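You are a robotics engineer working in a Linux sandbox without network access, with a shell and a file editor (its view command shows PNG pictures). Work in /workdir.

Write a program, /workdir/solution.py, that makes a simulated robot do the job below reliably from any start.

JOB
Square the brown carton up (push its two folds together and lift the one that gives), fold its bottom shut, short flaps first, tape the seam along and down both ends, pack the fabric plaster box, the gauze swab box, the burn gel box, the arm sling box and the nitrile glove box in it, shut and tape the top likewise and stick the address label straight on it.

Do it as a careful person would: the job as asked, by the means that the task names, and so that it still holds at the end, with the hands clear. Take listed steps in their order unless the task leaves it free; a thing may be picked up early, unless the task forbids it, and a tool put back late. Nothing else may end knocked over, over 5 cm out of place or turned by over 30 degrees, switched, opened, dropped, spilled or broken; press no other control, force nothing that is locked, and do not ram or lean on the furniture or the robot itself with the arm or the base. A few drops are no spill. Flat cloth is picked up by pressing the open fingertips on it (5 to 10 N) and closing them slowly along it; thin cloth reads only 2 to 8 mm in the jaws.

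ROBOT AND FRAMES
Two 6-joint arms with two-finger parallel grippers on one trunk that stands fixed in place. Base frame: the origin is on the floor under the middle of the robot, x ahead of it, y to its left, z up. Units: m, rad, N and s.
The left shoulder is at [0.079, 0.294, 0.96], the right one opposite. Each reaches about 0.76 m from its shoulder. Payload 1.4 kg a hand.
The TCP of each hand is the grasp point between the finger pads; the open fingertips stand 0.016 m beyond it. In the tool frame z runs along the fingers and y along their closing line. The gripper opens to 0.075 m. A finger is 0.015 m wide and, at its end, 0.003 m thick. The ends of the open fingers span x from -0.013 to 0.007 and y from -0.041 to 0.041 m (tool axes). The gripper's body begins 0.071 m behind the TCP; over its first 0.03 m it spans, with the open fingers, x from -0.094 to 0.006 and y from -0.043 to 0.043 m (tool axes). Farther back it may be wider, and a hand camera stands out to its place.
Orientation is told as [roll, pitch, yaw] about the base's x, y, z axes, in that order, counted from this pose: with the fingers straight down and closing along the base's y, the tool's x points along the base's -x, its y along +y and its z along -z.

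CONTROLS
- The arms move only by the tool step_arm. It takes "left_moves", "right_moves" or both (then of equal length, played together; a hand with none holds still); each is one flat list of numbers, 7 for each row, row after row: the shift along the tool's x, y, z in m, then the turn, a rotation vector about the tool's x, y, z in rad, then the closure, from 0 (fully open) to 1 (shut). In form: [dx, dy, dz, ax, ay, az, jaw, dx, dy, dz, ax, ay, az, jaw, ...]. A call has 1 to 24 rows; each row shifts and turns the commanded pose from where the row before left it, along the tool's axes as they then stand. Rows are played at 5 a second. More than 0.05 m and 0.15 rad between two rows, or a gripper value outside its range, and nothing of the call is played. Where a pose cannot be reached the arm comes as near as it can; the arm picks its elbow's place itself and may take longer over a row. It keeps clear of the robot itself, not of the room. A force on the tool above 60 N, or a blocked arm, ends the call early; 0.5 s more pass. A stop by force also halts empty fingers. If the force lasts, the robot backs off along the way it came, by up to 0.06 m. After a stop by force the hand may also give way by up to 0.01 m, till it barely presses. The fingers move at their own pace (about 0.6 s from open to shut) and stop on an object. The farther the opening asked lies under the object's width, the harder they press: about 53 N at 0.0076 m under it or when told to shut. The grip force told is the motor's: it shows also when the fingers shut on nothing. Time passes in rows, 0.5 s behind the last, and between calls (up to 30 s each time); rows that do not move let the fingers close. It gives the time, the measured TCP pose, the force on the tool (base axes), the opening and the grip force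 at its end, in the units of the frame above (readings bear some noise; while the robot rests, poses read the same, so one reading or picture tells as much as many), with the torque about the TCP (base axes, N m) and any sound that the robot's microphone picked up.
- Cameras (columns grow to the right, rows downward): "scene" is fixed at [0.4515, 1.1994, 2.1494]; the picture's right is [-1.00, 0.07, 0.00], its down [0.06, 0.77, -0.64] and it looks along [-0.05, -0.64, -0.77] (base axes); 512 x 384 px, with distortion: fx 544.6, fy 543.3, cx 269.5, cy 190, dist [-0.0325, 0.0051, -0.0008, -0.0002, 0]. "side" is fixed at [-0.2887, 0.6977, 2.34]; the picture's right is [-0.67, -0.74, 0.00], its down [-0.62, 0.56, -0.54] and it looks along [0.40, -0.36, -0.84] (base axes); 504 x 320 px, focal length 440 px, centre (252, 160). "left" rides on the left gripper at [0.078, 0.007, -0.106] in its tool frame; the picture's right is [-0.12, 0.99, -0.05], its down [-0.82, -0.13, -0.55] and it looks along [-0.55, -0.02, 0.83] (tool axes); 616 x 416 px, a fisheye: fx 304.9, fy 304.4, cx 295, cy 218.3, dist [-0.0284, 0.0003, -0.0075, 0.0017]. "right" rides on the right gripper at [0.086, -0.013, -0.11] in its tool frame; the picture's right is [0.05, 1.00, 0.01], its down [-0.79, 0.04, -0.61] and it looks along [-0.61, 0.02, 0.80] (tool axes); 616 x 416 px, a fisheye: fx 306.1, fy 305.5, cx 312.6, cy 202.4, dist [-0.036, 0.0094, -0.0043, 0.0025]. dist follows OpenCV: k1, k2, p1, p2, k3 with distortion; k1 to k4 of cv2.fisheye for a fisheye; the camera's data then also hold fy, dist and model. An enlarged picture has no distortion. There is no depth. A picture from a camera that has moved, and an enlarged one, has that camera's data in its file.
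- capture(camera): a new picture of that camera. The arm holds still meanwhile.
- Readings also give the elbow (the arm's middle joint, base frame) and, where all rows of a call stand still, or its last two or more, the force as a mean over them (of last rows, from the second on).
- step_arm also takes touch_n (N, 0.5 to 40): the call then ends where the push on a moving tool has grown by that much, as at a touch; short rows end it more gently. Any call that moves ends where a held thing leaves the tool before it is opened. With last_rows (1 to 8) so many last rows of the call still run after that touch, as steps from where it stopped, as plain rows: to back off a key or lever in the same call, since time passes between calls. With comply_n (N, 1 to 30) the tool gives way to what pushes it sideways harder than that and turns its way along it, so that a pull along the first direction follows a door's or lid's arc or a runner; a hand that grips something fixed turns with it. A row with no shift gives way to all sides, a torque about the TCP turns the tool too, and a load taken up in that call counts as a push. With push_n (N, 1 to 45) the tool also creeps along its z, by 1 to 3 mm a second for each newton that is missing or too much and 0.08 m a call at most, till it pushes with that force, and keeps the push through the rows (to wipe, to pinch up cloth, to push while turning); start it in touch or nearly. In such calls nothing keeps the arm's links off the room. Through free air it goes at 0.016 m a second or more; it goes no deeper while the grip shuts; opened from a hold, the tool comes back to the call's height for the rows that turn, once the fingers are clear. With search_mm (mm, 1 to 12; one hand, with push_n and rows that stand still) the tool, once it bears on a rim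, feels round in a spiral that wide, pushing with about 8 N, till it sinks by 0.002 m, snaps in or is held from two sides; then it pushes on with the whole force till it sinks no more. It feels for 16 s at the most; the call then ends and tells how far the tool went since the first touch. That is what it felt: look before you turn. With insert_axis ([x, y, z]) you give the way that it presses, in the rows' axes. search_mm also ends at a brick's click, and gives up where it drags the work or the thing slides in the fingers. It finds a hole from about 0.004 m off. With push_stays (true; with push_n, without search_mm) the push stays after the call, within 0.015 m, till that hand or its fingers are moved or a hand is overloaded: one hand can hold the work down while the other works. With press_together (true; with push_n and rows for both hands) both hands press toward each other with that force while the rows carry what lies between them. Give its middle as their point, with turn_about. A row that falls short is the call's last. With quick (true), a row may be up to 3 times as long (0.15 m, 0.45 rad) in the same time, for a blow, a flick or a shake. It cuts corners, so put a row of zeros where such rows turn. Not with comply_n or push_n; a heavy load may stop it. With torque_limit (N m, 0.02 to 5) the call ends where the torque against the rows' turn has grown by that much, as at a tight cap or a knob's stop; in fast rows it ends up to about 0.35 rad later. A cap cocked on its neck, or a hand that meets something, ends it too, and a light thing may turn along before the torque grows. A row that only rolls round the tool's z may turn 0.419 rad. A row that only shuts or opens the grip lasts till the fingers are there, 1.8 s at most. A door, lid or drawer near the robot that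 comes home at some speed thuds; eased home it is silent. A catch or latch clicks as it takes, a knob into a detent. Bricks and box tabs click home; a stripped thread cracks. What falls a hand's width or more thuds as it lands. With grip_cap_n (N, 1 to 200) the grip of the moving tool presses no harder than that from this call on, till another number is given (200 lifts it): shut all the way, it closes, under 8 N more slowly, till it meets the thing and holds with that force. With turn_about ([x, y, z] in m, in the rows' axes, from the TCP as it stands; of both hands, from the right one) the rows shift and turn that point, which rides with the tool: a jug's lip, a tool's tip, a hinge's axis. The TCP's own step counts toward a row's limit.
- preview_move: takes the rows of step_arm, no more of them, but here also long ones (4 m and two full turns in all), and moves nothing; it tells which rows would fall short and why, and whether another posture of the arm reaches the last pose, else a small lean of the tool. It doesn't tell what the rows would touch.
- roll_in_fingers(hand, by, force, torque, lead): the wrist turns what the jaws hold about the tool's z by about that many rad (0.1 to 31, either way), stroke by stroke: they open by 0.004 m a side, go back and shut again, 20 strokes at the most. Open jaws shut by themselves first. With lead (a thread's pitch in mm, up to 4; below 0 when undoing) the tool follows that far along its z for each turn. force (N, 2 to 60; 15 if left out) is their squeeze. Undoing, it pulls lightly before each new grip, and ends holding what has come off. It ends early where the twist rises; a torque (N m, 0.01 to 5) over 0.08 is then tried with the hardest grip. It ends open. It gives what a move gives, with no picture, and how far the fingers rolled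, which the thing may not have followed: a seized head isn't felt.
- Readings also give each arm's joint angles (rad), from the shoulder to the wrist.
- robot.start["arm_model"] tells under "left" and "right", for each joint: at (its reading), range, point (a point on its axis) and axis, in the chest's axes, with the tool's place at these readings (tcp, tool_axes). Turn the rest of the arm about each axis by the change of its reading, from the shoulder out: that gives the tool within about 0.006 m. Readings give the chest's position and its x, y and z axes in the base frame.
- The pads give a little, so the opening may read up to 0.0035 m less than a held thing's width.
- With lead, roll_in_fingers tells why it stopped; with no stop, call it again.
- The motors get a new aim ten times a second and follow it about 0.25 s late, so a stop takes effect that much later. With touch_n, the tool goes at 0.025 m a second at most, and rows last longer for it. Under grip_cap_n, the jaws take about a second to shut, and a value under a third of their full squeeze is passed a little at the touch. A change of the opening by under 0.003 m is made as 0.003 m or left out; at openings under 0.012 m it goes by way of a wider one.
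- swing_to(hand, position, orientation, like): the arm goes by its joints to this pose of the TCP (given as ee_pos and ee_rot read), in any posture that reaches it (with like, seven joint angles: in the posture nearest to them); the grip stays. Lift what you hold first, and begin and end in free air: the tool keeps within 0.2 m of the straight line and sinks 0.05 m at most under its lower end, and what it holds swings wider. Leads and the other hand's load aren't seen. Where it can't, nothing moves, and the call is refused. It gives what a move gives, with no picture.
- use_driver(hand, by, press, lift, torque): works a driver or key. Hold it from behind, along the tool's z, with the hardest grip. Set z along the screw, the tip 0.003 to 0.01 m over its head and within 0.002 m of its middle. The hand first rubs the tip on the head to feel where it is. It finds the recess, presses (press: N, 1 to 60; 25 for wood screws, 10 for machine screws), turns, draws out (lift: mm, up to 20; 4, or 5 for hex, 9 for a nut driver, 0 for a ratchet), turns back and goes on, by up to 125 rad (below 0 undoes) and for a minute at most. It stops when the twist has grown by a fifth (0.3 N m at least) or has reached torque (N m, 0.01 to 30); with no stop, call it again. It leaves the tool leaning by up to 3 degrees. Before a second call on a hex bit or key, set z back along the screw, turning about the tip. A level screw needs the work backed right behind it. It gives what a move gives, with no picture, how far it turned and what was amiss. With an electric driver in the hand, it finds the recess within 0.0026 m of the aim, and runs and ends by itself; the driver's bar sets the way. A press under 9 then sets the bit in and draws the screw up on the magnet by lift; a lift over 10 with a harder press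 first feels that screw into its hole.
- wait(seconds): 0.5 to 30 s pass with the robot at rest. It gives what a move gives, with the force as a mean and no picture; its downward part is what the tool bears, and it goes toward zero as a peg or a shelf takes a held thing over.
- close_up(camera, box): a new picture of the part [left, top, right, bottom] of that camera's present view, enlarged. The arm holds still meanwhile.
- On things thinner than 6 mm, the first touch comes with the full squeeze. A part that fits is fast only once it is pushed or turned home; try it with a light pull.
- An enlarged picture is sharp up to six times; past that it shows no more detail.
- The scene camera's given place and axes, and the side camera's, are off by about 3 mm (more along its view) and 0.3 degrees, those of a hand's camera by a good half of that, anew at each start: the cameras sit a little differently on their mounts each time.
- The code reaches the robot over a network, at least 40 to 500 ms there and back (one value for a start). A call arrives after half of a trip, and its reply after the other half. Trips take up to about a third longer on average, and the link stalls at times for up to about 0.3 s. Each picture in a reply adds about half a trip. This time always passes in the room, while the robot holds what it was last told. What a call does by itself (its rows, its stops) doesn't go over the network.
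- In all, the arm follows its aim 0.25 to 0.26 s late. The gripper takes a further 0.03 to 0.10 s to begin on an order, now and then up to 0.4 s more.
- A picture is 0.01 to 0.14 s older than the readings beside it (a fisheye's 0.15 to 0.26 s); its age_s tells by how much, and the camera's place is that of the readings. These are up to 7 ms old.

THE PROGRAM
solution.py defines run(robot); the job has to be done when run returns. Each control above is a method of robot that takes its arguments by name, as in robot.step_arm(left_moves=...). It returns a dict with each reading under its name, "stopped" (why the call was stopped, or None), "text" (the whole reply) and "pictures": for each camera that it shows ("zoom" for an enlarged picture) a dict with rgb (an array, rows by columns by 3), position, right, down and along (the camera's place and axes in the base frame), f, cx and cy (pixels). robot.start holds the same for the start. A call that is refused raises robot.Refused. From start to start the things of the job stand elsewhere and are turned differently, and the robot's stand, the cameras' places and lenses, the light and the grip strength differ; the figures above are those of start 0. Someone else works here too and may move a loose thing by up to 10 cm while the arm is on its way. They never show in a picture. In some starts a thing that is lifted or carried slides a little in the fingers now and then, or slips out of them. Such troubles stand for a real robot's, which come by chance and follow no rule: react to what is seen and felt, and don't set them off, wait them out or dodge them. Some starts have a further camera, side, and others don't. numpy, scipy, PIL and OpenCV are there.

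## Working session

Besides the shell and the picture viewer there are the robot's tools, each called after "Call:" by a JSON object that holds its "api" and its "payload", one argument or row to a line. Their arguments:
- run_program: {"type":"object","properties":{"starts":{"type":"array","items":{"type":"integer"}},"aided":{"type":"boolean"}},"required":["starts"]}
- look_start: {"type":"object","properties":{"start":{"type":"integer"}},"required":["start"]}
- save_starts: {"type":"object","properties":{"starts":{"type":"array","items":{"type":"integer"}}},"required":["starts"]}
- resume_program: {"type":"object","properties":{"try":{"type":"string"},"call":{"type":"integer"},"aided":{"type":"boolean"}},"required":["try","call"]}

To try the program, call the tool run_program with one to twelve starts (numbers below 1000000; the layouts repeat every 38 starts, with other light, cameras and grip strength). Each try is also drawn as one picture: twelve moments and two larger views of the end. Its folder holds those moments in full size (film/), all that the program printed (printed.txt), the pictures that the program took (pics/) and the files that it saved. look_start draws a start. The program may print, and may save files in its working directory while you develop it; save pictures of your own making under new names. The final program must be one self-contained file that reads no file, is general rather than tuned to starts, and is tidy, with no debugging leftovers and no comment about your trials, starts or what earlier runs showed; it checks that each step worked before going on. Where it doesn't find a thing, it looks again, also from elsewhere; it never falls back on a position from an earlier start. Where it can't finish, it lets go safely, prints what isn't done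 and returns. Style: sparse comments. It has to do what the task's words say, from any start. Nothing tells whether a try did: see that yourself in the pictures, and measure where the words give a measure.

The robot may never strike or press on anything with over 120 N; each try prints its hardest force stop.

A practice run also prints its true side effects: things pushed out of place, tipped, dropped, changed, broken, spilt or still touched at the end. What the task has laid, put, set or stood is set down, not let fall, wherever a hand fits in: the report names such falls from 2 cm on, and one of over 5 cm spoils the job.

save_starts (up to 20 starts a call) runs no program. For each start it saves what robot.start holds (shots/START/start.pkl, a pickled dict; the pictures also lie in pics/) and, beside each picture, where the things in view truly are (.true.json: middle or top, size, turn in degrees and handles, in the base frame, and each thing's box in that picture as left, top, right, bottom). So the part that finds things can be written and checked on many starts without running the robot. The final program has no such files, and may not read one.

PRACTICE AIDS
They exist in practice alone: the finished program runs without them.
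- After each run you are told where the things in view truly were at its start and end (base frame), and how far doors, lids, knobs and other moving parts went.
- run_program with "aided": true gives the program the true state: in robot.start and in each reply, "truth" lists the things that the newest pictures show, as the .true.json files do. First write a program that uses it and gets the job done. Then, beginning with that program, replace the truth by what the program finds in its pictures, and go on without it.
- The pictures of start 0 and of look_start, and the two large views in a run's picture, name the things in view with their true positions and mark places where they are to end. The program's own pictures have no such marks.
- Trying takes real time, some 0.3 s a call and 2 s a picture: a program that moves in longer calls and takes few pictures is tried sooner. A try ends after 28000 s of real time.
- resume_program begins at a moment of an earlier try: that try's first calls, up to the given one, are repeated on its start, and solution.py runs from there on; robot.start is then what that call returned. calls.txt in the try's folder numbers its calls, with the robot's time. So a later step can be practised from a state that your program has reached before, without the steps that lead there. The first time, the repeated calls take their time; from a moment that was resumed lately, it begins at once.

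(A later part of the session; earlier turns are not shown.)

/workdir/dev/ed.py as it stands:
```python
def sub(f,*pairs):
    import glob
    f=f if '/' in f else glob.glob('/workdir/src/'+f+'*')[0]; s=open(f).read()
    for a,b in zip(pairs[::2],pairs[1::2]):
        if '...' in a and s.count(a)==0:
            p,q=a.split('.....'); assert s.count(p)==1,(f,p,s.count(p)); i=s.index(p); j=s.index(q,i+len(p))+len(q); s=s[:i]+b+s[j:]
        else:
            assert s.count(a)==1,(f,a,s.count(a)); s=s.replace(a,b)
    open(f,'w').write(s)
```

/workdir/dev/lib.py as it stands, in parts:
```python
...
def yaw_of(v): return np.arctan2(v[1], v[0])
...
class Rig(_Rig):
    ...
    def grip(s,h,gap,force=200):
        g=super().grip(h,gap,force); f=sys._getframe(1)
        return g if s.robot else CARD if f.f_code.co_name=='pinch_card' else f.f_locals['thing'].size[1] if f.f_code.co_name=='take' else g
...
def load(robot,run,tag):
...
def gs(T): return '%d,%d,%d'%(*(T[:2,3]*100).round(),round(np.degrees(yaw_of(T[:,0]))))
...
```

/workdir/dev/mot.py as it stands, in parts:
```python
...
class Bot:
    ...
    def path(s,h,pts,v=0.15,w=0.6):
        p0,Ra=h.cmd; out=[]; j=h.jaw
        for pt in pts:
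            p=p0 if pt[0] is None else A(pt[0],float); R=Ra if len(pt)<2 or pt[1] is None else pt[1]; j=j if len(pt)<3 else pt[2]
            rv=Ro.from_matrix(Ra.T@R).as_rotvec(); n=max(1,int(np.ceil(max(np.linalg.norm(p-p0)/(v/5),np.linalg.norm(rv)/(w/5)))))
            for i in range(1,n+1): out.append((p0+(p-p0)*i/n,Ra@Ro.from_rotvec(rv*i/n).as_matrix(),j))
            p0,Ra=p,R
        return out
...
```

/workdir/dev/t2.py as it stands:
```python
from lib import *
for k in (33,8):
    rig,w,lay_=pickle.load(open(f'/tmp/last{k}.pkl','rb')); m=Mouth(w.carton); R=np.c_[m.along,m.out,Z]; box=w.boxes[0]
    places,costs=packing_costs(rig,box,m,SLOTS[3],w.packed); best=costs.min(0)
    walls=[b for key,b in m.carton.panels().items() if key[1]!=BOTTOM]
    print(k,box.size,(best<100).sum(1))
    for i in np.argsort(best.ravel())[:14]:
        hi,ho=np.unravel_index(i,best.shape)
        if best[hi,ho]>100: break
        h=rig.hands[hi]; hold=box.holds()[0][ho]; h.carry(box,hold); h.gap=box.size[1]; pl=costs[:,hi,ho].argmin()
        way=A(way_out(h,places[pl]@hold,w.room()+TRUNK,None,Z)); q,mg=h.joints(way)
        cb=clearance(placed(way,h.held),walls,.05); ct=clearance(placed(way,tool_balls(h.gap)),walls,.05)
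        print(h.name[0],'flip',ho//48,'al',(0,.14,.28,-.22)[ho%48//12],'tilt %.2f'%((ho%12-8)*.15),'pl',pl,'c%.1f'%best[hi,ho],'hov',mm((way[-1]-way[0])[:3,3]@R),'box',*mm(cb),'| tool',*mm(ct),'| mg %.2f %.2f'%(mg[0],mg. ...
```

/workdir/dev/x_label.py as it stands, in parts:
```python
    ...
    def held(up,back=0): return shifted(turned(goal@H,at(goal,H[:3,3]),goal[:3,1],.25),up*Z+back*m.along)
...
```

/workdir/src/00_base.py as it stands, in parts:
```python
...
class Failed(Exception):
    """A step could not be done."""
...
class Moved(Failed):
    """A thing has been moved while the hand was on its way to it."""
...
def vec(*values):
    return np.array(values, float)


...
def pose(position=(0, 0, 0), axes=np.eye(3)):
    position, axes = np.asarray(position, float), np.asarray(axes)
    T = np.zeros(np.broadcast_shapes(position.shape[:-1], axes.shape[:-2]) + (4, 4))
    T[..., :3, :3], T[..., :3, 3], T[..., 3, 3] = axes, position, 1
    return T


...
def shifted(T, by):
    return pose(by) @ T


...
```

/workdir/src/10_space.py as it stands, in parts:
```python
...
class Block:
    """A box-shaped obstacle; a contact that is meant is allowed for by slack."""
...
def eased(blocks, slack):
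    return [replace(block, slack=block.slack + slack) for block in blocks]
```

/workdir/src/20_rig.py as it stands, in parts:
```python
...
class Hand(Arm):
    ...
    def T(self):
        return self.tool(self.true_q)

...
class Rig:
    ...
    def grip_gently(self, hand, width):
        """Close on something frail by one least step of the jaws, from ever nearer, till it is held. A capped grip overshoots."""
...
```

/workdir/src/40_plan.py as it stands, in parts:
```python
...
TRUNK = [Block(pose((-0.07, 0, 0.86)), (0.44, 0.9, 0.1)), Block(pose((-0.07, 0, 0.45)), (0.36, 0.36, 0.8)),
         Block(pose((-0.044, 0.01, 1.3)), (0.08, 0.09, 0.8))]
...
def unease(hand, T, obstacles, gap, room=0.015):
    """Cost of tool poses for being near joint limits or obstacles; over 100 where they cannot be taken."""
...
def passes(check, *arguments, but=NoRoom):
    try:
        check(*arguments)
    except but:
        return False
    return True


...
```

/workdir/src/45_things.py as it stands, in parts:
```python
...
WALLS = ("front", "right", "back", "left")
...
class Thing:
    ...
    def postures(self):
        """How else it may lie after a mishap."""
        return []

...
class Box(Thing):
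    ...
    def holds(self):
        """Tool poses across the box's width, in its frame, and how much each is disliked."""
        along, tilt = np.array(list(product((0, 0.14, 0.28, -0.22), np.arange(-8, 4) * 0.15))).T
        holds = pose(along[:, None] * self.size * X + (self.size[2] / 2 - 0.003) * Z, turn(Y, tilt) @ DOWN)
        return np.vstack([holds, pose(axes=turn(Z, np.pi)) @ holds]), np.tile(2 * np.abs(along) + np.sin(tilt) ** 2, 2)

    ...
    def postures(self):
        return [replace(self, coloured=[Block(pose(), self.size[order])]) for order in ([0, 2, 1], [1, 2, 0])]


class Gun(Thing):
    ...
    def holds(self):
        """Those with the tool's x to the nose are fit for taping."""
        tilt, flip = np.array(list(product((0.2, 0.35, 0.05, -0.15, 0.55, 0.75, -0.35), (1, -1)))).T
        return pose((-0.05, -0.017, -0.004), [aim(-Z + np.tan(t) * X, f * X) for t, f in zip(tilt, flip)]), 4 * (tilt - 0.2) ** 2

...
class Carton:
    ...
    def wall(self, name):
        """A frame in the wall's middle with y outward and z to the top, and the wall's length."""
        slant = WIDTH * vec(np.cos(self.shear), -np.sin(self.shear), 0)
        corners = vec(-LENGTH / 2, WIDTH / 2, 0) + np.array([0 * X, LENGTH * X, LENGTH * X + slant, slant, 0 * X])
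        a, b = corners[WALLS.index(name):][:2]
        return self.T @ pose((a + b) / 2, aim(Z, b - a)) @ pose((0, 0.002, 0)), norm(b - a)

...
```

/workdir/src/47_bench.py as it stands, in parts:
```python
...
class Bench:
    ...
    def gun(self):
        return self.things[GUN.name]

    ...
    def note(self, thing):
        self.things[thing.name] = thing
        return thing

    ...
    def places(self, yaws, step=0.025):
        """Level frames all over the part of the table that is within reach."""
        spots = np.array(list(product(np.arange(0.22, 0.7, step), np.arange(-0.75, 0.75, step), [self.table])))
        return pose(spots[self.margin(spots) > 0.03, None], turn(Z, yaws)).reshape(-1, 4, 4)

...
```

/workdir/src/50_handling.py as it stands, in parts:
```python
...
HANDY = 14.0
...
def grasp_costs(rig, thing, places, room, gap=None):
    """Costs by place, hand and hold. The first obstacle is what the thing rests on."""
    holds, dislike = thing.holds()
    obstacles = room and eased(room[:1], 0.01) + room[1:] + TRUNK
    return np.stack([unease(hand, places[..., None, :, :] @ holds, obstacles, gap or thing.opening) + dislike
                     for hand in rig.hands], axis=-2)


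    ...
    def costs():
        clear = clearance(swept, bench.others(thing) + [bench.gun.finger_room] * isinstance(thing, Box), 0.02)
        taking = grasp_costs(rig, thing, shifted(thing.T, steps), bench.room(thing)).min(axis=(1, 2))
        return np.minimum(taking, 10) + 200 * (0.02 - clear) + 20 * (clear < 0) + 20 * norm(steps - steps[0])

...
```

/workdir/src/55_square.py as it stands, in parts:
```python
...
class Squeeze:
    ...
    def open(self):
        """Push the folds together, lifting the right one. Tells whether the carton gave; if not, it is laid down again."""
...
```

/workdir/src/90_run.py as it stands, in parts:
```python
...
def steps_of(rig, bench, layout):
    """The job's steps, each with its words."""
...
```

```bash
cd /workdir; cat src/55_square.py; sed -n 1,110p src/20_rig.py
```

```text
# ---------------------------------------------------------------- squaring the carton

CREASE = 0.35
TIP_THICKNESS = 0.0032
FOLD_HEIGHTS = cycle((0.0098, 0.0087, 0.0108, 0.0077))


def corner_first(push, side):
    """Tool axes that lead with the front corner of one fingertip."""
    x, y, z = (ANY_AXES.mT @ push).T * vec(1, side, 1)[:, None]
    return ANY_AXES[(x > 0.15) & (y > 0.15) & (z - 0.14 * y > 0.1)]


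def astride(along):
    """Tool axes with one fingertip over the upper wall and the other beside the right one."""
    return ANY_AXES[(ANY_AXES[:, :, 1] @ along < -0.75) & (np.abs(ANY_AXES[:, 2, 1] - 0.5) < 0.1) & (ANY_AXES[:, 2, 2] < -0.5)]


def fold_touch(hand, carton):
    """The opening and the tool's point that meets the fold: a fingertip's corner, or, once the fold is raised, one between the fingers."""
    if hand.side < 0 and carton.shear > rad(40):
        return 0.04, vec(0, 0, 0.009)
    return 0.0, vec(0.007, -hand.side * TIP_THICKNESS, 0.016)


def opening_stages(carton, shift=0.0):
    """The lying carton as it slides to the right, at first by a shift, and opens to a little past square."""
    shears = [carton.shear] * bool(shift) + [shear for shear in rad([32, 60, 85, 108]) if shear > carton.shear + 0.2]
    slides = shift + 0.075 * (np.cos(carton.shear) - np.maximum(np.cos(shears), 0))
    return [carton] + [replace(carton, T=carton.T @ pose(slide * X), shear=shear) for slide, shear in zip(slides, shears)]


def fold_way(hand, stages, room):
    """Poses that keep a hand at its fold. The left hand leans so that the other finger, on the table, sets its height."""
    k, side, (gap, point) = (1 - hand.side) // 2, -hand.side, fold_touch(hand, stages[0])
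    stations = []
    for stage in stages:
        fold, opposite = stage.folds_at()[[k, 1 - k]]
        axes = astride(stage.T[:3, 0]) if gap else corner_first(unit((opposite - fold) * (1, 1, k)), side)
        if stage is stages[0] and fold[2] < opposite[2] + 0.02:
            rise = side * axes[:, 2, 1]
            axes = axes[(rise > 0.3 + 0.2 * (1 - k)) & (rise < 0.6) & (axes[:, 2, 0] < -0.05)]
        stations.append((touching(fold, axes, point), eased(room[:1] + stage.blocks(), 0.004 + gap / 5) + room[1:] + TRUNK))
    return best_way(hand, stations, gap, room=0.008)


class Squeeze:
    """Both hands at the lying carton's two folds."""

    def __init__(self, rig, bench):
        shift = min((0, 0.05, 0.1) if bench.carton.shear > rad(40) else (0,), key=lambda by: sum(
            fold_way(hand, opening_stages(bench.carton, by), bench.room(Carton))[1] for hand in rig.hands))
        self.rig, self.bench, self.stages = rig, bench, opening_stages(bench.carton, shift)
        self.along, self.axes, self.points = bench.carton.T[:3, 0], {}, {}
        self.beside = {rig.left: -0.008 * self.along, rig.right: 0.014 * self.along}
        for hand in rig.hands:
            self.axes[hand] = [T[:3, :3] for T in feasible(*fold_way(hand, self.stages, bench.room(Carton)), "push the carton's folds")]
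            gap, self.points[hand] = fold_touch(hand, bench.carton)
            rig.grip(hand, gap)
            reach(rig, hand, self.aim(hand, 0, 0, lift=0.03).T, bench.room(), way=Z)
        self.stages = opening_stages(bench.confirm(bench.carton), shift)
        self.is_flat = self.stages[0].folds_at()[1, 2] < bench.table + 0.025

    def aim(self, hand, n, push, down=0.0, lift=0.0):
        fold, opposite = self.stages[n].folds_at()[::hand.side]
        return Aim(touching(fold + self.beside[hand] + lift * Z, self.axes[hand][n], self.points[hand]), None,
                   push * unit(opposite - fold) - down * (fold[2] < self.bench.table + 0.025) * Z, self.points[hand])

    def move(self, *how, speed=0.06):
        """Returns how much nearer each other the fingertips are than they should be."""
        self.rig.move({hand: [self.aim(hand, *how)] for hand in self.rig.hands}, speed)
        return (self.rig.right.miss - self.rig.left.miss) @ self.along

    def plant(self):
        """Set both hands on the table. The left one stays there; the right one only takes its fold's height from it."""
        left, right = self.rig.hands
        self.move(0, 0, 0, 0.008)
        for hand in self.rig.hands:
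            self.rig.settle(hand, 0.002)
        self.beside[right] -= 0.005 * Z * self.is_flat
        self.move(0, 1, 4, speed=0.03)
        self.beside[left] -= left.miss
        if self.is_flat:
            self.beside[right] += (next(FOLD_HEIGHTS) - 2 * TIP_THICKNESS * self.axes[right][0][2, 1]) * Z - right.miss

    def meet(self):
        """Close in with the right hand, through the air, till the carton lies between the fingertips."""
        left, right = self.rig.hands
        lift = 0.0
        for _ in range(0 if right.goal.gap else 26):
            self.rig.move({left: [self.aim(left, 0, 2.5, 6)], right: [self.aim(right, 0, 0, 0, lift)]}, 0.02)
            too_high, behind = lift - right.miss[2], -right.miss @ self.along
            if behind > 0.014 or (self.beside[right] - self.beside[left]) @ self.along + behind < -0.004:
                break
            lift -= 0.7 * too_high
            self.beside[right] -= (0.003 if abs(too_high) < 0.0012 else 0.001) * self.along
        self.beside[right] += ((self.beside[left] - self.beside[right]) @ self.along - 0.005) * self.along

    def open(self):
        """Push the folds together, lifting the right one. Tells whether the carton gave; if not, it is laid down again."""
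        for n, stage in enumerate(self.stages):
            lever = LENGTH * WIDTH * np.sin(stage.shear) / norm(np.subtract(*stage.folds_at()))
            for push in (11, 14, 17, 20) if stage.shear < rad(40) else vec(1, 2, 3) * CREASE / lever:
                ahead = self.move(n, push, 0, 0.003) + 0.0004 * push
                if ahead > (0.075 if n or not self.is_flat else 0.026):
                    raise Failed("a finger slipped off a fold")
                if ahead > (-0.006 if n == 1 and self.is_flat else -0.025):
                    break
            else:
                self.move(0, 5, 0, 0.003)
                self.move(0, 0, 0, 0.003)
                return False
            for hand in self.rig.hands:
                self.beside[hand] = self.beside[hand] * (1, 1, 0) - max(self.rig.left.miss @ self.along - 0.005, 0) * self.along
        return True

    def overbend(self, seconds):
        """Hold the carton bent far past square for a while, since it springs back."""
        rig, along, (left, right) = self.rig, self.along, self.rig.hands
        last = replace(self.stages[-1], T=shifted(self.stages[-1].T, self.beside[left] @ along * along))
        corner, hinge = self.points[right], at(last.T, (LENGTH / 2, WIDTH / 2, 0))
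        arm = at(right.goal.T, corner) - hinge

        def bent(shear, down):
            place = hinge + turn(last.T[:3, 2], last.shear - rad(shear)) @ arm
            return Aim(touching(place, self.axes[right][-1], corner), None, -down * (Z + 0.2 * along), corner)

        self.bench.note(replace(last, shear=rad(88)))
        rig.go(right, bent(115, 5), speed=0.04)
        rig.go(left, left.goal.T)
        withdraw(rig, left, self.bench.room(Carton) + replace(last, shear=rad(135)).blocks(), way=0.3 * Z - along)
        rig.go(right, bent(125, 4), bent(136, 5), speed=0.04)
        rig.call("wait", seconds=seconds)
        rig.go(right, bent(120, 1.5), bent(105, 1), bent(90, 0), speed=0.04)


def push_folds(rig, bench, seconds):
    squeeze = Squeeze(rig, bench)
    squeeze.plant()
    squeeze.meet()
    if squeeze.open():
        squeeze.overbend(seconds)
    for hand in rig.hands:
        withdraw(rig, hand, bench.room(), way=Z - hand.side * squeeze.along)
    stand_clear(rig, bench)
    found = bench.find(bench.carton, *squeeze.stages[-3::-1], spread=doubt(0.012, 0.12))
    if rad(50) < found.shear < rad(89):
        upright = replace(found, shear=rad(92))
        same_top = shifted(upright.T, (found.folds_at() - upright.folds_at())[1] * (1, 1, 0))
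        bench.find(found, replace(upright, T=same_top), spread=doubt(0.012, 0.12))


def shift_flat(rig, bench, goal):
    """Push the flat carton along and across, to a place."""
    for axis, half in ((0, (LENGTH + WIDTH) / 2), (2, LONG_PIVOT + FLAP)):
        carton = bench.carton
        step = carton.T[:3, axis] * ((goal - carton.T[:3, 3]) @ carton.T[:3, axis])
        if norm(step) > 0.015:
            spot = carton.folds_at().mean(axis=0) - (half + 0.012) * unit(step)
            overhangs = bench.margin(spot) < 0.01
            shove(rig, bench, carton, vec(*spot[:2], bench.table + 0.004 * overhangs), step + 0.008 * unit(step), 2 * (not overhangs), 0.5)


def square(rig, bench):
    """The flat carton gives only where a fingertip meets its fold within a millimetre or two."""
    for _ in range(6):
        if bench.carton.shear < rad(82):
            push_folds(rig, bench, 12 if bench.carton.shear < rad(68) else 20)
    if bench.carton.shear < rad(82):
        raise Failed("the carton does not stay square")


# ---------------------------------------------------------------- moving

OPEN_WIDTH = 0.075
JAW_STEP = 0.003
MOST_ROWS = 24
TIP = vec(0.005, 0, 0.016)


@dataclass
class Aim:
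    """A true tool pose, the opening, and the force that a point of the tool is to exert there."""
    T: np.ndarray
    gap: float = None
    push: np.ndarray = field(default_factory=lambda: np.zeros(3))
    point: np.ndarray = field(default_factory=lambda: TIP)


class Hand(Arm):
    """An arm with its calibration, its last order and its last readings."""

    def __init__(self, name, start):
        model = start["arm_model"][name]
        super().__init__(vec(*model["point"][0][:2], model["point"][1][2]) + start["chest position"])
        self.name, self.side = name, 1 if name == "left" else -1
        self.offset, self.shift, self.flex, self.stiction = np.zeros(6), np.zeros(3), FLEX, STICTION
        self.heading, self.trim = np.zeros(6), np.zeros(6)
        self.carry()
        self.read(start)
        self.order, self.adrift = self.told, False
        self.goal = Aim(self.T, OPEN_WIDTH)
        self.lens = View(name, start["pictures"][name])
        self.mount = inv(self.told) @ self.lens.told

    def read(self, reply):
        angles = Rotation.from_euler("xyz", reply[self.name + "_ee_rot"])
        self.told = pose(reply[self.name + "_ee_pos"] + self.shift, angles.as_matrix() @ DOWN)
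        self.q = self.joints(self.told)[0]
        self.gap, self.squeeze = reply[self.name + "_gripper_width"], reply[self.name + "_finger_force"]

    def carry(self, thing=None, hold=pose()):
        """Note what the hand holds, and the tool's pose in that thing's frame."""
        self.thing, self.hold = thing, hold
        self.held = placed(inv(hold), thing.balls()) if thing else np.zeros((0, 4))
        self.load = (thing.mass if thing else 0.0, inv(hold)[:3, 3])

    @property
    def busy(self):
        return bool(self.thing or self.goal.push.any() or self.gap > 0.0015 and self.squeeze > 2)

    @property
    def emptied(self):
        return bool(self.thing) and (self.squeeze < 1 or self.gap < self.thing.least_gap)

    @property
    def strain(self):
        """Joint torques from outside, as the joints' lag behind their order shows them."""
        return (self.q - self.joints(self.order)[0] + self.heading * self.stiction) * STIFFNESS

    @property
    def true_q(self):
        return self.q + self.offset + self.flex * (self.own_weight(self.q) + self.strain)

    @property
    def T(self):
        return self.tool(self.true_q)

    def balls(self, q, gap=None):
        shoulder, elbow, pitch, _, _, tcp = self.links(q)
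        tool = np.vstack([tool_balls(self.gap if gap is None else gap), self.held])
        return np.concatenate([placed(T, part) for T, part in zip((tcp, shoulder, elbow, pitch), (tool, *LIMBS))], axis=-2)

    def clearance(self, q, obstacles, gap=None, enough=0.05):
        balls = self.balls(q, gap)
        tool, shoulder = balls[:, 2:2 * len(FINGER) + len(PALM):4], inv(self.links(q)[0])
        own = OWN_ARM.distance(tool[..., :3] @ shoulder[:, :3, :3].mT + shoulder[:, None, :3, 3]) - tool[..., 3]
        return np.minimum(clearance(balls, obstacles, enough), own.min(axis=1))

    def obstacle(self, T=None, gap=None):
        balls = self.balls(self.true_q if T is None else self.joints(T)[0], gap)
        return Cluster(balls[(balls[:, 3] > 0.009) | (np.arange(len(balls)) % 3 == 0)])

    def weight(self, q):
        return self.torques(q, self.load[1], -9.81 * self.load[0] * Z)

    def weigh(self, centre):
        """The mass that hangs at a point of the tool."""
        per_kilo = self.torques(self.q, centre, -9.81 * Z) / (STICTION * STIFFNESS)
        return per_kilo @ (self.strain / (STICTION * STIFFNESS)) / (per_kilo @ per_kilo)

    def levers(self, point):
        return np.column_stack([self.torques(self.q, point, axis) for axis in (X, Y, Z)])

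    @property
    def miss(self):
        return at(self.goal.T, self.goal.point) - at(self.T, self.goal.point)

    def lacking(self):
        """The force that would take the tool's point to its goal."""
        levers = self.levers(self.goal.point)
        return np.linalg.solve(levers.T / STIFFNESS @ levers + np.eye(3) / 1500, self.miss)

    def orders(self, aims):
        """Poses to command so that the soft, sticky joints reach the aims."""
        out, last = [], self.joints(self.goal.T)[0]
        for goal in aims:
            q = self.joints(goal.T)[0]
            self.heading = np.clip(self.heading + (q - last) / 0.003, -1, 1)
            outside = self.weight(q) - self.torques(q, goal.point, goal.push)
```

```bash
cd /workdir; cat > /tmp/e1.py <<'EOF'
import sys; sys.path.insert(0,'/workdir/dev')
from ed import sub
sub('20','''    def grip_gently(self, hand, width):
        """Close on something frail by one least step of the jaws, from ever nearer, till it is held. A capped grip overshoots."""
        end = width - 0.0005
        for enough in np.linspace(3.4, 2.4, 7):
''','''    def grip_gently(self, hand, thinnest, widest):
        """Close on something frail by one least step of the jaws, from ever nearer, till it is held. A capped grip overshoots."""
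        end, enough = widest - 0.0005, 3.4
        while end > thinnest - 0.007:
''',
'''            end -= (4.6 - hand.squeeze) / 3500
''','''            end, enough = end - (4.6 - hand.squeeze) / 3500, max(enough - 0.167, 2.4)
''')
EOF
sed -n 110,246p src/20_rig.py; cat /tmp/o19.txt; cat dev/lib.py | cut -c1-220 | head -90
```

```text
            outside = self.weight(q) - self.torques(q, goal.point, goal.push)
            motor = q - self.offset - self.flex * (self.own_weight(q) + outside)
            motor += self.heading * self.stiction + self.trim - outside / STIFFNESS
            out.append(self.tool(np.clip(motor, LOW + 0.004, HIGH - 0.004)))
            last = q
        return out

    def row(self, order, goal):
        step = inv(self.order) @ order
        self.order, self.goal = order, goal
        return [*step[:3, 3], *log(step[:3, :3]), np.clip(1 - goal.gap / OPEN_WIDTH, 0, 1)]

    def halt(self, gap):
        """After a stop, the measured pose is the commanded one."""
        self.order, self.heading, self.adrift = self.told, np.zeros(6), True
        self.goal = Aim(self.T, gap)


def rows_of(start, aims, counts):
    """Aims for single rows: so many for each leg of the way."""
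    out = []
    for goal, count in zip(aims, counts):
        goal = replace(goal, gap=start.gap if goal.gap is None else goal.gap)
        for share in np.arange(1, count + 1) / count:
            out.append(replace(goal, T=between(start.T, goal.T, share),
                               push=start.push + share * (goal.push - start.push)))
        start = goal
    return out


class Rig:
    """The robot, moved in true coordinates."""

    def __init__(self, robot):
        self.robot, self.heard = robot, ""
        self.left, self.right = self.hands = [Hand(name, robot.start) for name in ("left", "right")]
        self.fixed = {name: View(name, data) for name, data in robot.start["pictures"].items()
                      if name in ("scene", "side")}
        grey = np.vstack([hand.balls(hand.q) for hand in self.hands])
        grey = grey[grey[:, 3] > 0.009, :3]
        for view in (*self.fixed.values(), self.left.lens, self.right.lens):
            if view.sees(grey).sum() > 10:
                view.cast = np.median(view.tones_at(view.pixels(grey[view.sees(grey)])), axis=0) * (0, 1, 1)

    def other(self, hand):
        return self.right if hand is self.left else self.left

    def call(self, name, **arguments):
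        reply = getattr(self.robot, name)(**arguments)
        for hand in self.hands:
            if hand.name + "_ee_pos" in reply:
                hand.read(reply)
        self.heard += " " + str(reply.get("heard", ""))
        return reply

    def hears(self, sound):
        """Whether the sound came since this was last asked."""
        heard, self.heard = self.heard, ""
        return sound in heard

    def move(self, ways, speed=0.15, spin=0.55, rest=0, **options):
        """Move hands along their lists of aims, leg by leg together."""
        ways = {hand: [a if isinstance(a, Aim) else Aim(a) for a in way] for hand, way in ways.items()}
        legs = max(map(len, ways.values()))
        counts = np.ones(legs + rest, int)
        for hand, way in ways.items():
            way += way[-1:] * (len(counts) - len(way))
            for k, (a, b) in enumerate(zip([hand.goal] + way, way)):
                far, angle = apart(a.T, b.T)
                counts[k] = max(counts[k], np.ceil(5 * max(far / speed, angle / spin, norm(b.push - a.push) / 8) - 1e-6))
        rows = {hand: rows_of(hand.goal, way, counts) for hand, way in ways.items()}
        orders = {hand: hand.orders(rows[hand]) for hand in ways}
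        steps = []
        for k in range(counts.sum()):
            spans = {hand: (orders[hand][k - 1] if k else hand.order, orders[hand][k]) for hand in ways}
            parts = int(max(np.max(vec(*apart(*span)) / (0.049, 0.148)) for span in spans.values())) + 1
            steps += [{hand: (between(*spans[hand], (i + 1) / parts), rows[hand][k]) for hand in ways}
                      for i in range(parts)]
        for first in range(0, len(steps), MOST_ROWS):
            played = self.play(steps[first:first + MOST_ROWS], options)
            for hand in ways:
                if hand.emptied:
                    raise Failed("the %s has slipped out of the fingers" % hand.thing.name)
            if played is not None:
                return self.move({hand: [step[hand][1] for step in steps[first + played:]] for hand in ways}, speed, spin, **options)

    def play(self, steps, options):
        """Send rows. A row that falls short is the last one. After a false alarm, returns how many were played whole."""
        steps = [{hand: (hand.order, hand.goal) for hand in steps[0]}] + steps
        gripped = {hand: hand.gap for hand in steps[0] if hand.goal.gap == 0 and hand.gap > 0.001}
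        moves = {hand.name + "_moves": [float(x) for step in steps[1:] for x in hand.row(*step[hand])] for hand in steps[0]}
        reply = self.call("step_arm", **moves, **options)
        for name, row, short in re.findall(r"(left|right) hand out of reach\D*(\d+)(?:.*short by ([\d.]+) m)?", reply["text"]):
            for hand, (order, goal) in steps[int(row)].items():
                if hand.name == name:
                    last, before = steps[int(row) - 1][hand]
                    share = min(1, float(short or 0) / (apart(order, last)[0] + 1e-6))
                    hand.order, hand.goal = between(order, last, share), replace(goal, T=between(goal.T, before.T, share))
                    hand.adrift = True
                elif hand.order is steps[-1][hand][0]:
                    hand.order, hand.goal = order, goal
        if reply["stopped"]:
            k = np.argmin([sum(np.dot(apart(hand.T, goal.T), (1, 0.1)) + abs(hand.gap - goal.gap) for hand, (_, goal) in step.items())
                           for step in steps])
            for hand, (_, goal) in steps[k].items():
                hand.halt(goal.gap)
            if "held thing" not in reply["stopped"] or any(hand.gap < 0.6 * gap for hand, gap in gripped.items()):
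                raise Failed("a move was stopped: %s" % reply["stopped"])
            return min(k, len(steps) - 2)
        if any(apart(hand.order, order)[0] > 0.012 for hand, (order, _) in steps[-1].items()):
            raise Balked("a pose was out of reach")
        return None

    def go(self, hand, *aims, **how):
        self.move({hand: aims}, **how)

    def lead(self, ways, most, sliding=False, lag=np.inf):
        """Move against a resistance, making up the force that lacks (when sliding, across the push). Returns the legs done within a lag."""
        extra, done = {hand: np.zeros(3) for hand in ways}, 0
        for done, aims in enumerate(zip(*ways.values()), 1):
            for hand, goal in zip(ways, aims):
                extra[hand] -= sliding * unit(goal.push) * (extra[hand] @ unit(goal.push))
                extra[hand] *= most / max(norm(extra[hand]), most)
            self.move({hand: [replace(goal, push=goal.push + extra[hand])] for hand, goal in zip(ways, aims)}, 0.05)
            for hand in ways:
                extra[hand] += 0.8 * hand.lacking()
            if all(norm(hand.miss) > lag for hand in ways):
                break
        return done

    def grip(self, hand, gap, force=200):
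        if gap > hand.gap:
            self.go(hand, replace(hand.goal, gap=gap), rest=1)
        self.go(hand, replace(hand.goal, gap=gap), rest=3 if force == 200 else 7, grip_cap_n=force)
        return hand.gap

    def grip_gently(self, hand, width):
import glob, os, pickle, time, sys, json
for _f in sorted(glob.glob('/workdir/src/[0-9]*.py')): exec(compile(open(_f).read(),_f,'exec'))
np.set_printoptions(precision=3,suppress=True,linewidth=200)
A=np.array; NOTES=[]; KEEP=[0]
import warnings; warnings.filterwarnings('ignore','Optimal rotation')
def yaw_of(v): return np.arctan2(v[1], v[0])
def _felt(self, point=TIP):
    trust = 1 / (STICTION * STIFFNESS)
    return np.linalg.lstsq(self.levers(point) * trust[:, None], (self.strain - self.weight(self.q)) * trust)[0]
Hand.felt=_felt
def say(*a):
    with open('log.txt','a') as f: print(*a,file=f)
def callers(f=None):
    f=f or sys._getframe(1); out=[]
    while f:
        if '/src/' in f.f_code.co_filename and '20_' not in f.f_code.co_filename and '90_' not in f.f_code.co_filename: out.append('%s:%d'%(f.f_code.co_name,f.f_lineno))
        f=f.f_back
    return '<'.join(out[:3])
def where(e):
    import traceback; return '<'.join('%s:%d'%(t.name,t.lineno) for t in traceback.extract_tb(e.__traceback__)[::-1] if '/src/' in t.filename and t.name not in('feasible','move','go','<lambda>'))
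_Rig=Rig
class Rig(_Rig):
    def __init__(s,robot):
        s.n=0; s.T={}; s.fresh=[]; s.t=0; s.take(robot.start); super().__init__(robot)
    def take(s,r):
        s.t=r.get('t',s.t)
        if r.get('truth'):
            s.fresh=s.fresh*KEEP[0]+[t['name'] for t in r['truth']]
            s.T.update({t['name'].replace('brown carton ',''):t for t in r['truth']})
        for k in r:
            if 'heard' in k and r[k]!='rip': say(s.n,'SOUND',r[k])
    def look(s,name,points=None): return super().look(name,points) if s.robot else s.camera(name)
    def call(s,name,**k):
        if s.robot is None:
            s.n+=1
            for h in s.hands:
                if name=='swing_to' and k['hand']==h.name: h.order=pose(k['position']+h.shift,Rotation.from_euler('xyz',k['orientation']).as_matrix()@DOWN)
                if h.name+'_moves' in k: h.gap=max((1-k[h.name+'_moves'][-1])*OPEN_WIDTH,h.thing.size[1] if isinstance(h.thing,(Box,Gun)) else 0); h.squeeze=5*bool(h.thing)
            s.heard='rip snap'; return {'stopped':None,'text':''}
        try: r=super().call(name,**k)
        except s.robot.Refused as e: say(s.n,'refused',name,e); raise
        s.n+=1; s.take(r)
        s.line=[s.n,name,callers(),r.get('heard') or '']+[l for l in r.get('text','').split('\n') if name=='step_arm' and not l.startswith(('left_','right_','t:','chest','heard','truth')) and 'joints allow' not in l and 
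        if s.line[4:]: say(s.n,'TEXT',callers(),*[l.replace('out of reach, approached as far as the arm can','OOR')[:170] for l in s.line[4:]])
        if name!='step_arm': s.who()
        if 't' in r: s.last={a:b for a,b in r.items() if a not in('pictures','truth')}
        if r['stopped']: say(s.n,'stopped',r['stopped'],callers())
        if TR and name=='step_arm' and s.n>=TR['after']:
            n=s.n; txt=TR['fn']() if TR['fn'] else ''
            for cam in TR['cams']:
                c=s.camera(cam); p=TR['p']() if callable(TR['p']) else TR['p']
                v=s.look(cam,A(p)+TR['r']*A([[1,.7,0],[-1,-.7,0],[1,-.7,0],[-1,.7,0]])@c.T[:3,:3].T) if cam in s.fixed else s.look(cam)
                im=cv2.resize((255*(v.rgb[...,::-1]/255.)**.7).astype(np.uint8),(TR['w'],TR['w']*3//4),interpolation=cv2.INTER_AREA); cv2.putText(im,str(n),(2,12),0,.45,(0,255,255),1); TR['ims'].append(im)
            if txt: print(n,txt)
            globals()['MOST_ROWS']=TR['rows']
            if len(TR['ims'])>=TR['most']: untrace(); raise Failed('trace done')
        return r
    def move(s,ways,*a_,**k):
        for h,w in ways.items():
            if not len(w): NOTES.append('empty way '+callers()); continue
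            q,m=h.joints(A([a.T if isinstance(a,Aim) else a for a in w]))
            if m.min()<-0.005: NOTES.append('limit %s %s J%d %.2f'%(h.name[0],callers(),np.minimum(q-LOW,HIGH-q)[m.argmin()].argmin()+1,m.min()))
        try: super().move(ways,*a_,**k); s.ideal()
        finally: s.robot and s.who(*ways)
    def who(s,*hs):
        with open('who.txt','a') as f: print(*s.line,*['%s%s g%.1f F%s e%s'%(h.name[0],mm(h.T[:3,3]),h.gap*1000,h.felt(h.goal.point).round(1),mm(h.miss)) for h in hs],file=f)
        if hs and sum(n.endswith('flap') for n in set(s.fresh))>1:
            c=true_carton(s,False); m=Mouth(c); Rm=np.c_[m.along,m.out,Z]
            with open('true.txt','a') as f: print(s.n,s.line[2].split('<')[0],re.sub(r'\[ +','[',re.sub(' +',' ',' '.join(map(str,[folds(c),'mid',mm(m.middle),'yaw %.0f tilt %.0f'%(np.degrees(yaw_of(m.out)),np.degrees(np
    def grip(s,h,gap,force=200):
        g=super().grip(h,gap,force); f=sys._getframe(1)
        return g if s.robot else CARD if f.f_code.co_name=='pinch_card' else f.f_locals['thing'].size[1] if f.f_code.co_name=='take' else g
    def grip_gently(s,h,w):
        if not s.robot: s.grip(h,w); return w
        n=s.n; g=super().grip_gently(h,w); say(s.n,'GENTLE est %.1f got %.1f %.1fN tries %d'%(w*1e3,g*1e3,h.squeeze,(s.n-n)/2)); return g
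    def swing(s,h,T): r=super().swing(h,T); s.ideal(); return r
    def ideal(s):
        for h in s.hands*(s.robot is None):
            q=h.joints(h.goal.T)[0]; h.q=h.joints(h.order)[0]-h.heading*h.stiction+(h.weight(q)-h.torques(q,h.goal.point,h.goal.push))/STIFFNESS; h.told=h.tool(h.q)
    def snap(s,p,r=0.2,cam='scene',tag=None):
        c=s.camera(cam); v=s.look(cam,A(p)+r*A([[1,.7,0],[-1,-.7,0],[1,-.7,0],[-1,.7,0]])@c.T[:3,:3].T)
        if v and s.robot: cv2.imwrite(f's_{s.n:03d}_{tag or cam}.png',v.rgb[...,::-1])
        return v
    def ang(s):
        return ' '.join(''.join(w[0] for w in n.split()[:2])+'=%d'%t['now'] for n,t in sorted(s.T.items()) if 'now' in t and t['name'] in s.fresh)
    def save(s,tag,*more):
        if s.robot is None: return
        rb=s.robot; s.robot=None; pickle.dump((s,*more),open(f'ck_{tag}.pkl','wb')); s.robot=rb
Bench.slack=0.
def load(robot,run,tag):
```

```bash
cd /workdir; cat > /tmp/e1.py <<'EOF'
import sys; sys.path.insert(0,'/workdir/dev')
from ed import sub
sub('20','''    def grip_gently(self, hand, width):''','''    def grip_gently(self, hand, thinnest, widest):''',
'''        end = width - 0.0005
        for enough in np.linspace(3.4, 2.4, 7):
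''','''        end, enough = widest - 0.0005, 3.4
        for _ in range(7 + int((widest - thinnest) / 0.0012)):
''',
'''            end -= (4.6 - hand.squeeze) / 3500
''','''            end -= (4.6 - hand.squeeze) / 3500
            enough = max(enough - 0.2 * (hand.squeeze > 1), 2.4)
''')
sub('45','''        return [replace(self, coloured=[Block(pose(), self.size[order])]) for order in ([0, 2, 1], [1, 2, 0])]
''','''        return [replace(self, T=shifted(self.T, (size - self.size) * Z / 2), coloured=[Block(pose(), size)])
                for size in np.sort(self.size)[[(2, 1, 0), (2, 0, 1), (1, 0, 2)]] if size[2] != self.size[2]]
''')
sub('47','''            if not passes(self.seek, thing, but=Failed) and''','''            if not passes(self.seek, thing, *thing.postures(), but=Failed) and''',
'''            if attempt == 1:
                guesses += tuple(guesses[0].postures())
''','''            if attempt == (not isinstance(guesses[0], Box)):
                guesses += tuple(guesses[0].postures())
''') if 0 else None
sub('50','''    gap = rig.grip(hand, 0) if thing.mass else rig.grip_gently(hand, thing.size[1])
    if abs(gap + 0.001 - thing.size[1]) > 0.006:
        bench.lost.add(thing.name)
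        raise Failed("the %s was not gripped" % thing.name)
''','''    gap = rig.grip(hand, 0) if thing.mass else rig.grip_gently(hand, *sorted(thing.size)[:2])
    felt = [posture for posture in (thing, *thing.postures()) if abs(gap + 0.001 - posture.size[1]) < 0.006]
    if not felt:
        bench.lost.add(thing.name)
        raise Failed("the %s was not gripped" % thing.name)
    if bench.note(felt[0]) is not thing:
        raise Moved("the %s lies on another face" % thing.name)
''')
sub('75','''    costs += np.minimum(grasp_costs(rig, box, shifted(places, 0.07 * Z), []) - box.holds()[1], HANDY)
''','''    for hand, cost in zip(rig.hands, costs.swapaxes(0, 1)):
        way_in = shifted((places[:, None] @ box.holds()[0])[cost < 100], vec(0.05, 0.09, 0.13)[:, None, None] * Z)
        cost[cost < 100] += np.minimum(unease(hand, way_in, eased(walls, 0.004) + TRUNK, box.size[1], 0.005) / 2, 20).sum(axis=0)
''')
EOF
python3 /tmp/e1.py; sed -i 's/def grip_gently(s,h,w):/def grip_gently(s,h,w0,w):/; s/super().grip_gently(h,w)/super().grip_gently(h,w0,w)/; s/if not s.robot: s.grip(h,w); return w/if not s.robot: w=sys._getframe(1).f_locals["thing"].size[1]; s.grip(h,w); return w/' dev/lib.py
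grep -n "^def shifted" -A4 src/*.py; grep -n "^def eased" -A4 src/*.py; dev/py t2.py | cut -c1-200; cat /tmp/o19.txt; cat dev/t1.py
```

```text
src/00_base.py:93:def shifted(T, by):
src/00_base.py-94-    return pose(by) @ T
src/00_base.py-95-
src/00_base.py-96-
src/00_base.py-97-def turned(T, point, axis, angle):
src/10_space.py:109:def eased(blocks, slack):
src/10_space.py-110-    return [replace(block, slack=block.slack + slack) for block in blocks]
33 [0.091 0.032 0.029] [ 7 10]
l flip 1 al 0.28 tilt -0.90 pl 10 c2.2 hov [ -2   7 156] box 20 16 16 14 14 14 14 14 13 13 13 18 23 31 | tool 8 12 12 14 14 14 14 14 15 15 16 17 24 33 | mg 1.11 0.68
l flip 1 al 0.28 tilt -0.75 pl 0 c3.2 hov [  7  13 144] box 20 20 20 18 16 14 14 14 14 18 21 25 29 | tool 5 6 6 10 12 14 14 14 15 16 20 26 37 | mg 0.87 0.51
l flip 1 al 0.14 tilt -0.60 pl 2 c4.3 hov [ 11  10 120] box 20 20 20 16 14 12 12 12 16 19 29 | tool 2 2 2 5 8 10 11 14 18 24 31 | mg 0.66 0.37
r flip 0 al 0.28 tilt 0.15 pl 3 c4.5 hov [  9  12 132] box 20 15 15 15 16 20 20 24 28 28 27 29 | tool 6 13 17 17 17 20 22 25 30 36 41 45 | mg 0.60 0.10
r flip 1 al 0.14 tilt -0.60 pl 2 c4.5 hov [ 11   2 120] box 20 20 20 16 14 12 12 12 16 19 29 | tool 2 2 2 5 8 10 11 14 18 24 30 | mg 0.67 0.34
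r flip 1 al 0.28 tilt -0.75 pl 2 c5.1 hov [  6   7 156] box 20 21 19 17 17 14 13 13 15 16 20 24 28 34 | tool 1 6 8 11 11 14 15 15 15 17 21 28 37 45 | mg 0.66 0.26
l flip 1 al 0.14 tilt -0.75 pl 1 c5.3 hov [  3  -1 156] box 20 9 9 9 9 9 9 9 9 11 14 19 26 32 | tool -2 5 7 8 9 9 9 9 10 12 16 24 30 37 | mg 0.96 0.53
l flip 1 al 0.28 tilt -1.05 pl 7 c6.1 hov [ -8   0 156] box 20 16 16 16 16 15 15 15 15 15 16 18 26 36 | tool 9 13 13 13 13 13 13 13 13 14 14 19 24 31 | mg 1.11 0.95
r flip 0 al 0.14 tilt 0.15 pl 6 c6.1 hov [10 15 72] box 20 23 22 22 25 27 28 | tool 4 16 21 21 23 27 29 | mg 0.57 0.30
r flip 0 al 0 tilt 0.30 pl 6 c6.5 hov [10 20 72] box 20 15 25 23 23 24 28 | tool 5 15 20 24 24 26 28 | mg 0.60 0.30
r flip 0 al -0.22 tilt 0.30 pl 6 c6.6 hov [  9  22 132] box 20 15 25 26 28 27 27 27 27 27 28 31 | tool 5 15 20 24 26 27 30 34 38 44 44 47 | mg 0.55 0.10
r flip 0 al 0 tilt 0.15 pl 6 c6.8 hov [12 21 84] box 20 23 27 27 27 27 27 30 | tool 2 14 27 27 29 32 35 39 | mg 0.54 0.25
r flip 0 al 0.14 tilt 0.30 pl 6 c7.0 hov [12 17 96] box 20 18 16 17 17 19 23 26 30 | tool 5 9 13 18 18 19 23 24 28 | mg 0.59 0.21
r flip 0 al -0.22 tilt 0.15 pl 7 c7.1 hov [10 15 72] box 20 23 25 25 25 28 28 | tool 7 17 22 22 23 27 30 | mg 0.56 0.28
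8 [0.081 0.048 0.025] [3 9]
l flip 1 al 0.28 tilt -0.90 pl 10 c3.5 hov [-10   3 156] box 18 16 14 14 14 14 14 15 15 15 15 17 24 32 | tool 2 12 14 14 14 14 14 14 14 14 15 20 25 33 | mg 0.66 0.20
l flip 1 al 0.28 tilt -0.75 pl 11 c4.7 hov [  0   9 132] box 18 19 20 18 16 16 17 17 17 19 24 29 | tool 5 7 11 12 14 14 14 15 17 20 25 32 | mg 0.40 0.05
l flip 1 al 0.28 tilt -1.05 pl 23 c6.3 hov [-14  19 156] box 18 21 17 15 16 16 16 16 17 17 17 23 28 37 | tool 3 8 10 14 14 14 14 14 14 14 16 20 27 35 | mg 0.95 0.43
r flip 1 al 0.28 tilt -0.90 pl 14 c6.7 hov [ -8   6 144] box 18 15 14 14 14 14 14 15 15 15 16 25 32 | tool 2 10 14 14 14 15 15 15 15 16 20 25 34 | mg 0.52 0.05
r flip 1 al 0.28 tilt -1.05 pl 17 c9.3 hov [-17  16 144] box 18 21 17 15 15 16 16 16 17 17 18 23 31 | tool 3 8 12 14 14 14 14 14 14 14 17 24 30 | mg 0.51 0.11
r flip 1 al 0.28 tilt -0.75 pl 11 c24.2 hov [-12 -30 168] box 18 19 20 18 16 16 17 17 17 19 19 17 16 22 33 | tool 5 7 11 12 14 14 14 15 17 20 25 23 21 29 40 | mg 0.41 0.04
r flip 0 al 0.28 tilt 0.15 pl 4 c44.7 hov [ -8 -66 167] box 18 21 17 17 17 19 16 12 3 -6 -12 -1 10 22 33 | tool 9 14 19 19 20 18 10 9 4 -1 1 14 26 32 41 | mg 0.30 0.04
r flip 0 al 0.14 tilt 0.15 pl 4 c46.1 hov [  3 -62 167] box 18 22 22 22 23 21 20 16 7 -2 -11 -2 11 22 34 | tool 1 11 21 21 21 20 12 11 6 1 -2 11 24 34 42 | mg 0.31 0.04
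r flip 0 al 0 tilt 0.15 pl 7 c46.5 hov [ 10 -53 155] box 18 28 31 31 31 22 18 9 0 -1 -6 5 17 29 | tool 3 15 20 21 20 12 11 4 0 2 0 14 28 41 | mg 0.31 0.04
r flip 0 al -0.22 tilt 0.30 pl 7 c47.9 hov [-15 -51 156] box 18 21 22 21 25 24 22 19 10 7 -1 6 17 30 | tool 4 14 18 21 21 20 13 12 6 7 -1 13 28 40 | mg 0.33 0.04
r flip 1 al 0.28 tilt -0.60 pl 12 c67.8 hov [-30 -84 168] box 22 24 24 22 18 14 7 2 -2 -12 -5 2 11 24 37 | tool 0 5 5 9 8 4 3 -4 -5 5 10 18 17 26 39 | mg 0.14 0.04
r flip 0 al -0.22 tilt 0.15 pl 15 c68.4 hov [-12 -87 154] box 22 18 15 5 2 -7 -11 -1 -1 -9 -7 6 20 33 | tool 5 6 3 -6 -10 -8 4 17 20 13 5 9 21 34 | mg 0.07 0.04
19  OK 97 34s
from t_pack import *
def views(run,ns):
    out=[]
    for n in ns:
        p=f'/workdir/runs/{run}/pics/{n}_zoom'; d=json.load(open(p+'.json')); d['rgb']=cv2.imread(p+'.png')[...,::-1]
        v=View('scene',d); v.cast=np.zeros(3); v.arms=[]; out.append(v)
    return out
def case(k,run,ns,order,dz):
    rig,w,lay_,_=pickle.load(open(f'/tmp/p{k}.pkl','rb')); c=lay_.packing.carton
    c=replace(c,T=shifted(c.T,dz*Z))
    for n in ns:
        vs=views(run,n); best=max((fit(vs,replace(c,T=nudged(c.T,(dx,dy,0,0))),doubt(0.014,0.03,0.03,0.05)) for dx,dy in ((0,0),(.025,0),(0,.025),(.025,.025))),key=lambda p:p[1])
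        f,s=fit(vs,best[0],doubt(0.006,0.03,0.03,0.05)); print(run,n,round(s,2),folds(f),gs(Mouth(f).ground()),'plan',gs(lay_.folding[1]))
    w.note(replace(f,T=shifted(f.T,-dz*Z))); m=Mouth(w.carton)
    for slot,l in order:
        b=next(b for b in w.boxes if b.name[0]==l); w.packed[slot]=replace(w.things.pop(b.name),T=slot_pose(b,m,slot,w.packed))
    pickle.dump((rig,w,lay_),open(f'/tmp/last{k}.pkl','wb'))
    for j in ((0,0,0,0),(.008,0,0,0),(0,.008,0,0),(-.008,-.008,0,0)): one(f'/tmp/last{k}.pkl',j)
from multiprocessing import Pool
with Pool(2) as p: p.starmap(case,[(8,'160_start540',[(772,),(835,),(866,)],zip((SLOTS[0],SLOTS[1],SLOTS[2],SLOTS[4]),'agbn'),0),(33,'160_start565',[(742,743)],zip((SLOTS[0],SLOTS[1],SLOTS[2],SLOTS[4]),'fang'),0)])
```

```bash
cd /workdir; cat dev/seq.py; ls runs/160_start565; head -c 600 runs/160_start565/calls.txt; ls runs/160_start565/pics | grep png | awk -F_ '$1>735 && $1<800' | tr '\n' ' '; cat runs/160_start565/printed.txt | cut -c1-200
cat > dev/t3.py <<'EOF'
from lib import *
rig,w,lay_,k=pickle.load(open('/tmp/dry_19.pkl','rb')); steps_of(rig,w,lay_)[3][1]()
pickle.dump((rig,w,lay_,4),open('/tmp/up19.pkl','wb'))
c=w.carton; print(k,c.T,np.degrees(c.shear),[(n,c.wall(n)[0][:3,3],np.degrees(yaw_of(c.wall(n)[0][:3,0]))) for n in WALLS], gs(lay_.folding[-1]),gs(lay_.taping[-1]))
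print(w.things['leaflet'].T, w.gun.T[:3,3],[b.T[:2,3] for b in w.boxes])
EOF
dev/py t3.py
```

```text
# seq.py RUN [from to]: compressed call sequence with picture numbers
import sys,glob,os,itertools
d='/workdir/runs/'+sys.argv[1]; a,b=(map(int,sys.argv[2:4]) if len(sys.argv)>2 else (0,9999))
calls=[l.split() for l in open(d+'/calls.txt') if l.strip()[:1].isdigit()]
pics=iter(sorted(int(os.path.basename(f).split('_')[0]) for f in glob.glob(d+'/pics/*zoom.png')))
rows=[(int(c[0]),c[3],next(pics,0) if c[3]=='close_up' else 0) for c in calls]; out=[]
for n,g in itertools.groupby([r for r in rows if a<=r[0]<=b],lambda r:r[1]):
    g=list(g); out.append({'step_arm':'s%d'%len(g),'close_up':'z%d@%d'%(len(g),g[0][2]),'capture':'C%d[%d]'%(len(g),g[0][0]),'wait':'W[%d]'%g[0][0],'swing_to':'SW[%d]'%g[0][0]}[n])
print(*out)
calls.txt
film
film.png
pics
printed.txt
solution.py
1 1.4 s swing_to
2 3.1 s swing_to
3 3.3 s capture
4 3.7 s close_up
5 4.0 s close_up
6 4.3 s close_up
7 4.7 s capture
8 5.0 s close_up
9 5.3 s close_up
10 5.6 s close_up
11 7.4 s swing_to
12 8.8 s step_arm
13 9.0 s capture
14 10.6 s swing_to
15 11.9 s step_arm
16 12.1 s capture
17 13.7 s swing_to
18 15.0 s step_arm
19 15.3 s capture
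20 16.6 s swing_to
21 18.1 s step_arm
22 18.3 s capture
23 19.9 s swing_to
24 21.2 s step_arm
25 21.4 s capture
26 22.9 s swing_to
27 24.4 s step_arm
28 24.6 s capture
29 25.9 s swing_to
30 27.7 s step_arm
31 27.9 s capture
32 29.5 s swing_to
33 31.0 s step_arm
34 3742_zoom.png 743_zoom.png 748_zoom.png 749_zoom.png 760_zoom.png 761_zoom.png 762_zoom.png 777_zoom.png 778_zoom.png 794_zoom.png trouble: a move was stopped: stopped in row 2 (right hand): the held thing left the tool; the commanded pose is now the measured one
trouble: something keeps the burn gel box from its place
trouble: something keeps the burn gel box from its place
trouble: the burn gel box is not to be found
trouble: the burn gel box is not to be found
trouble: the burn gel box is not to be found
Stopped, because the burn gel box is not to be found. Not done: pack the boxes, fold the top's short flaps, fold the top's long flaps, tape the top, stick the label on, put the tape gun back, take the
3 [[-0.138  0.     0.99   0.366]
 [-0.99   0.    -0.138 -0.068]
 [ 0.    -1.     0.     0.819]
 [ 0.     0.     0.     1.   ]] 88.0 [('front', array([ 0.366, -0.068,  0.742]), np.float64(-97.9362538594089)), ('right', array([ 0.351, -0.181,  0.819]), np.float64(-97.93625385940891)), ('back', array([ 0.366, -0.073,  0.896]), np.float64(82.0637461405911)), ('left', array([0.382, 0.04 , 0.82 ]), np.float64(82.0637461405911))
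[[ 0.976  0.218  0.     0.536]
 [-0.218  0.976  0.    -0.162]
 [ 0.     0.     1.     0.742]
 [ 0.     0.     0.     1.   ]] [ 0.295 -0.5    0.77 ] [array([ 0.495, -0.525]), array([0.353, 0.29 ]), array([ 0.407, -0.564]), array([0.458, 0.245]), array([0.57 , 0.275])]
```

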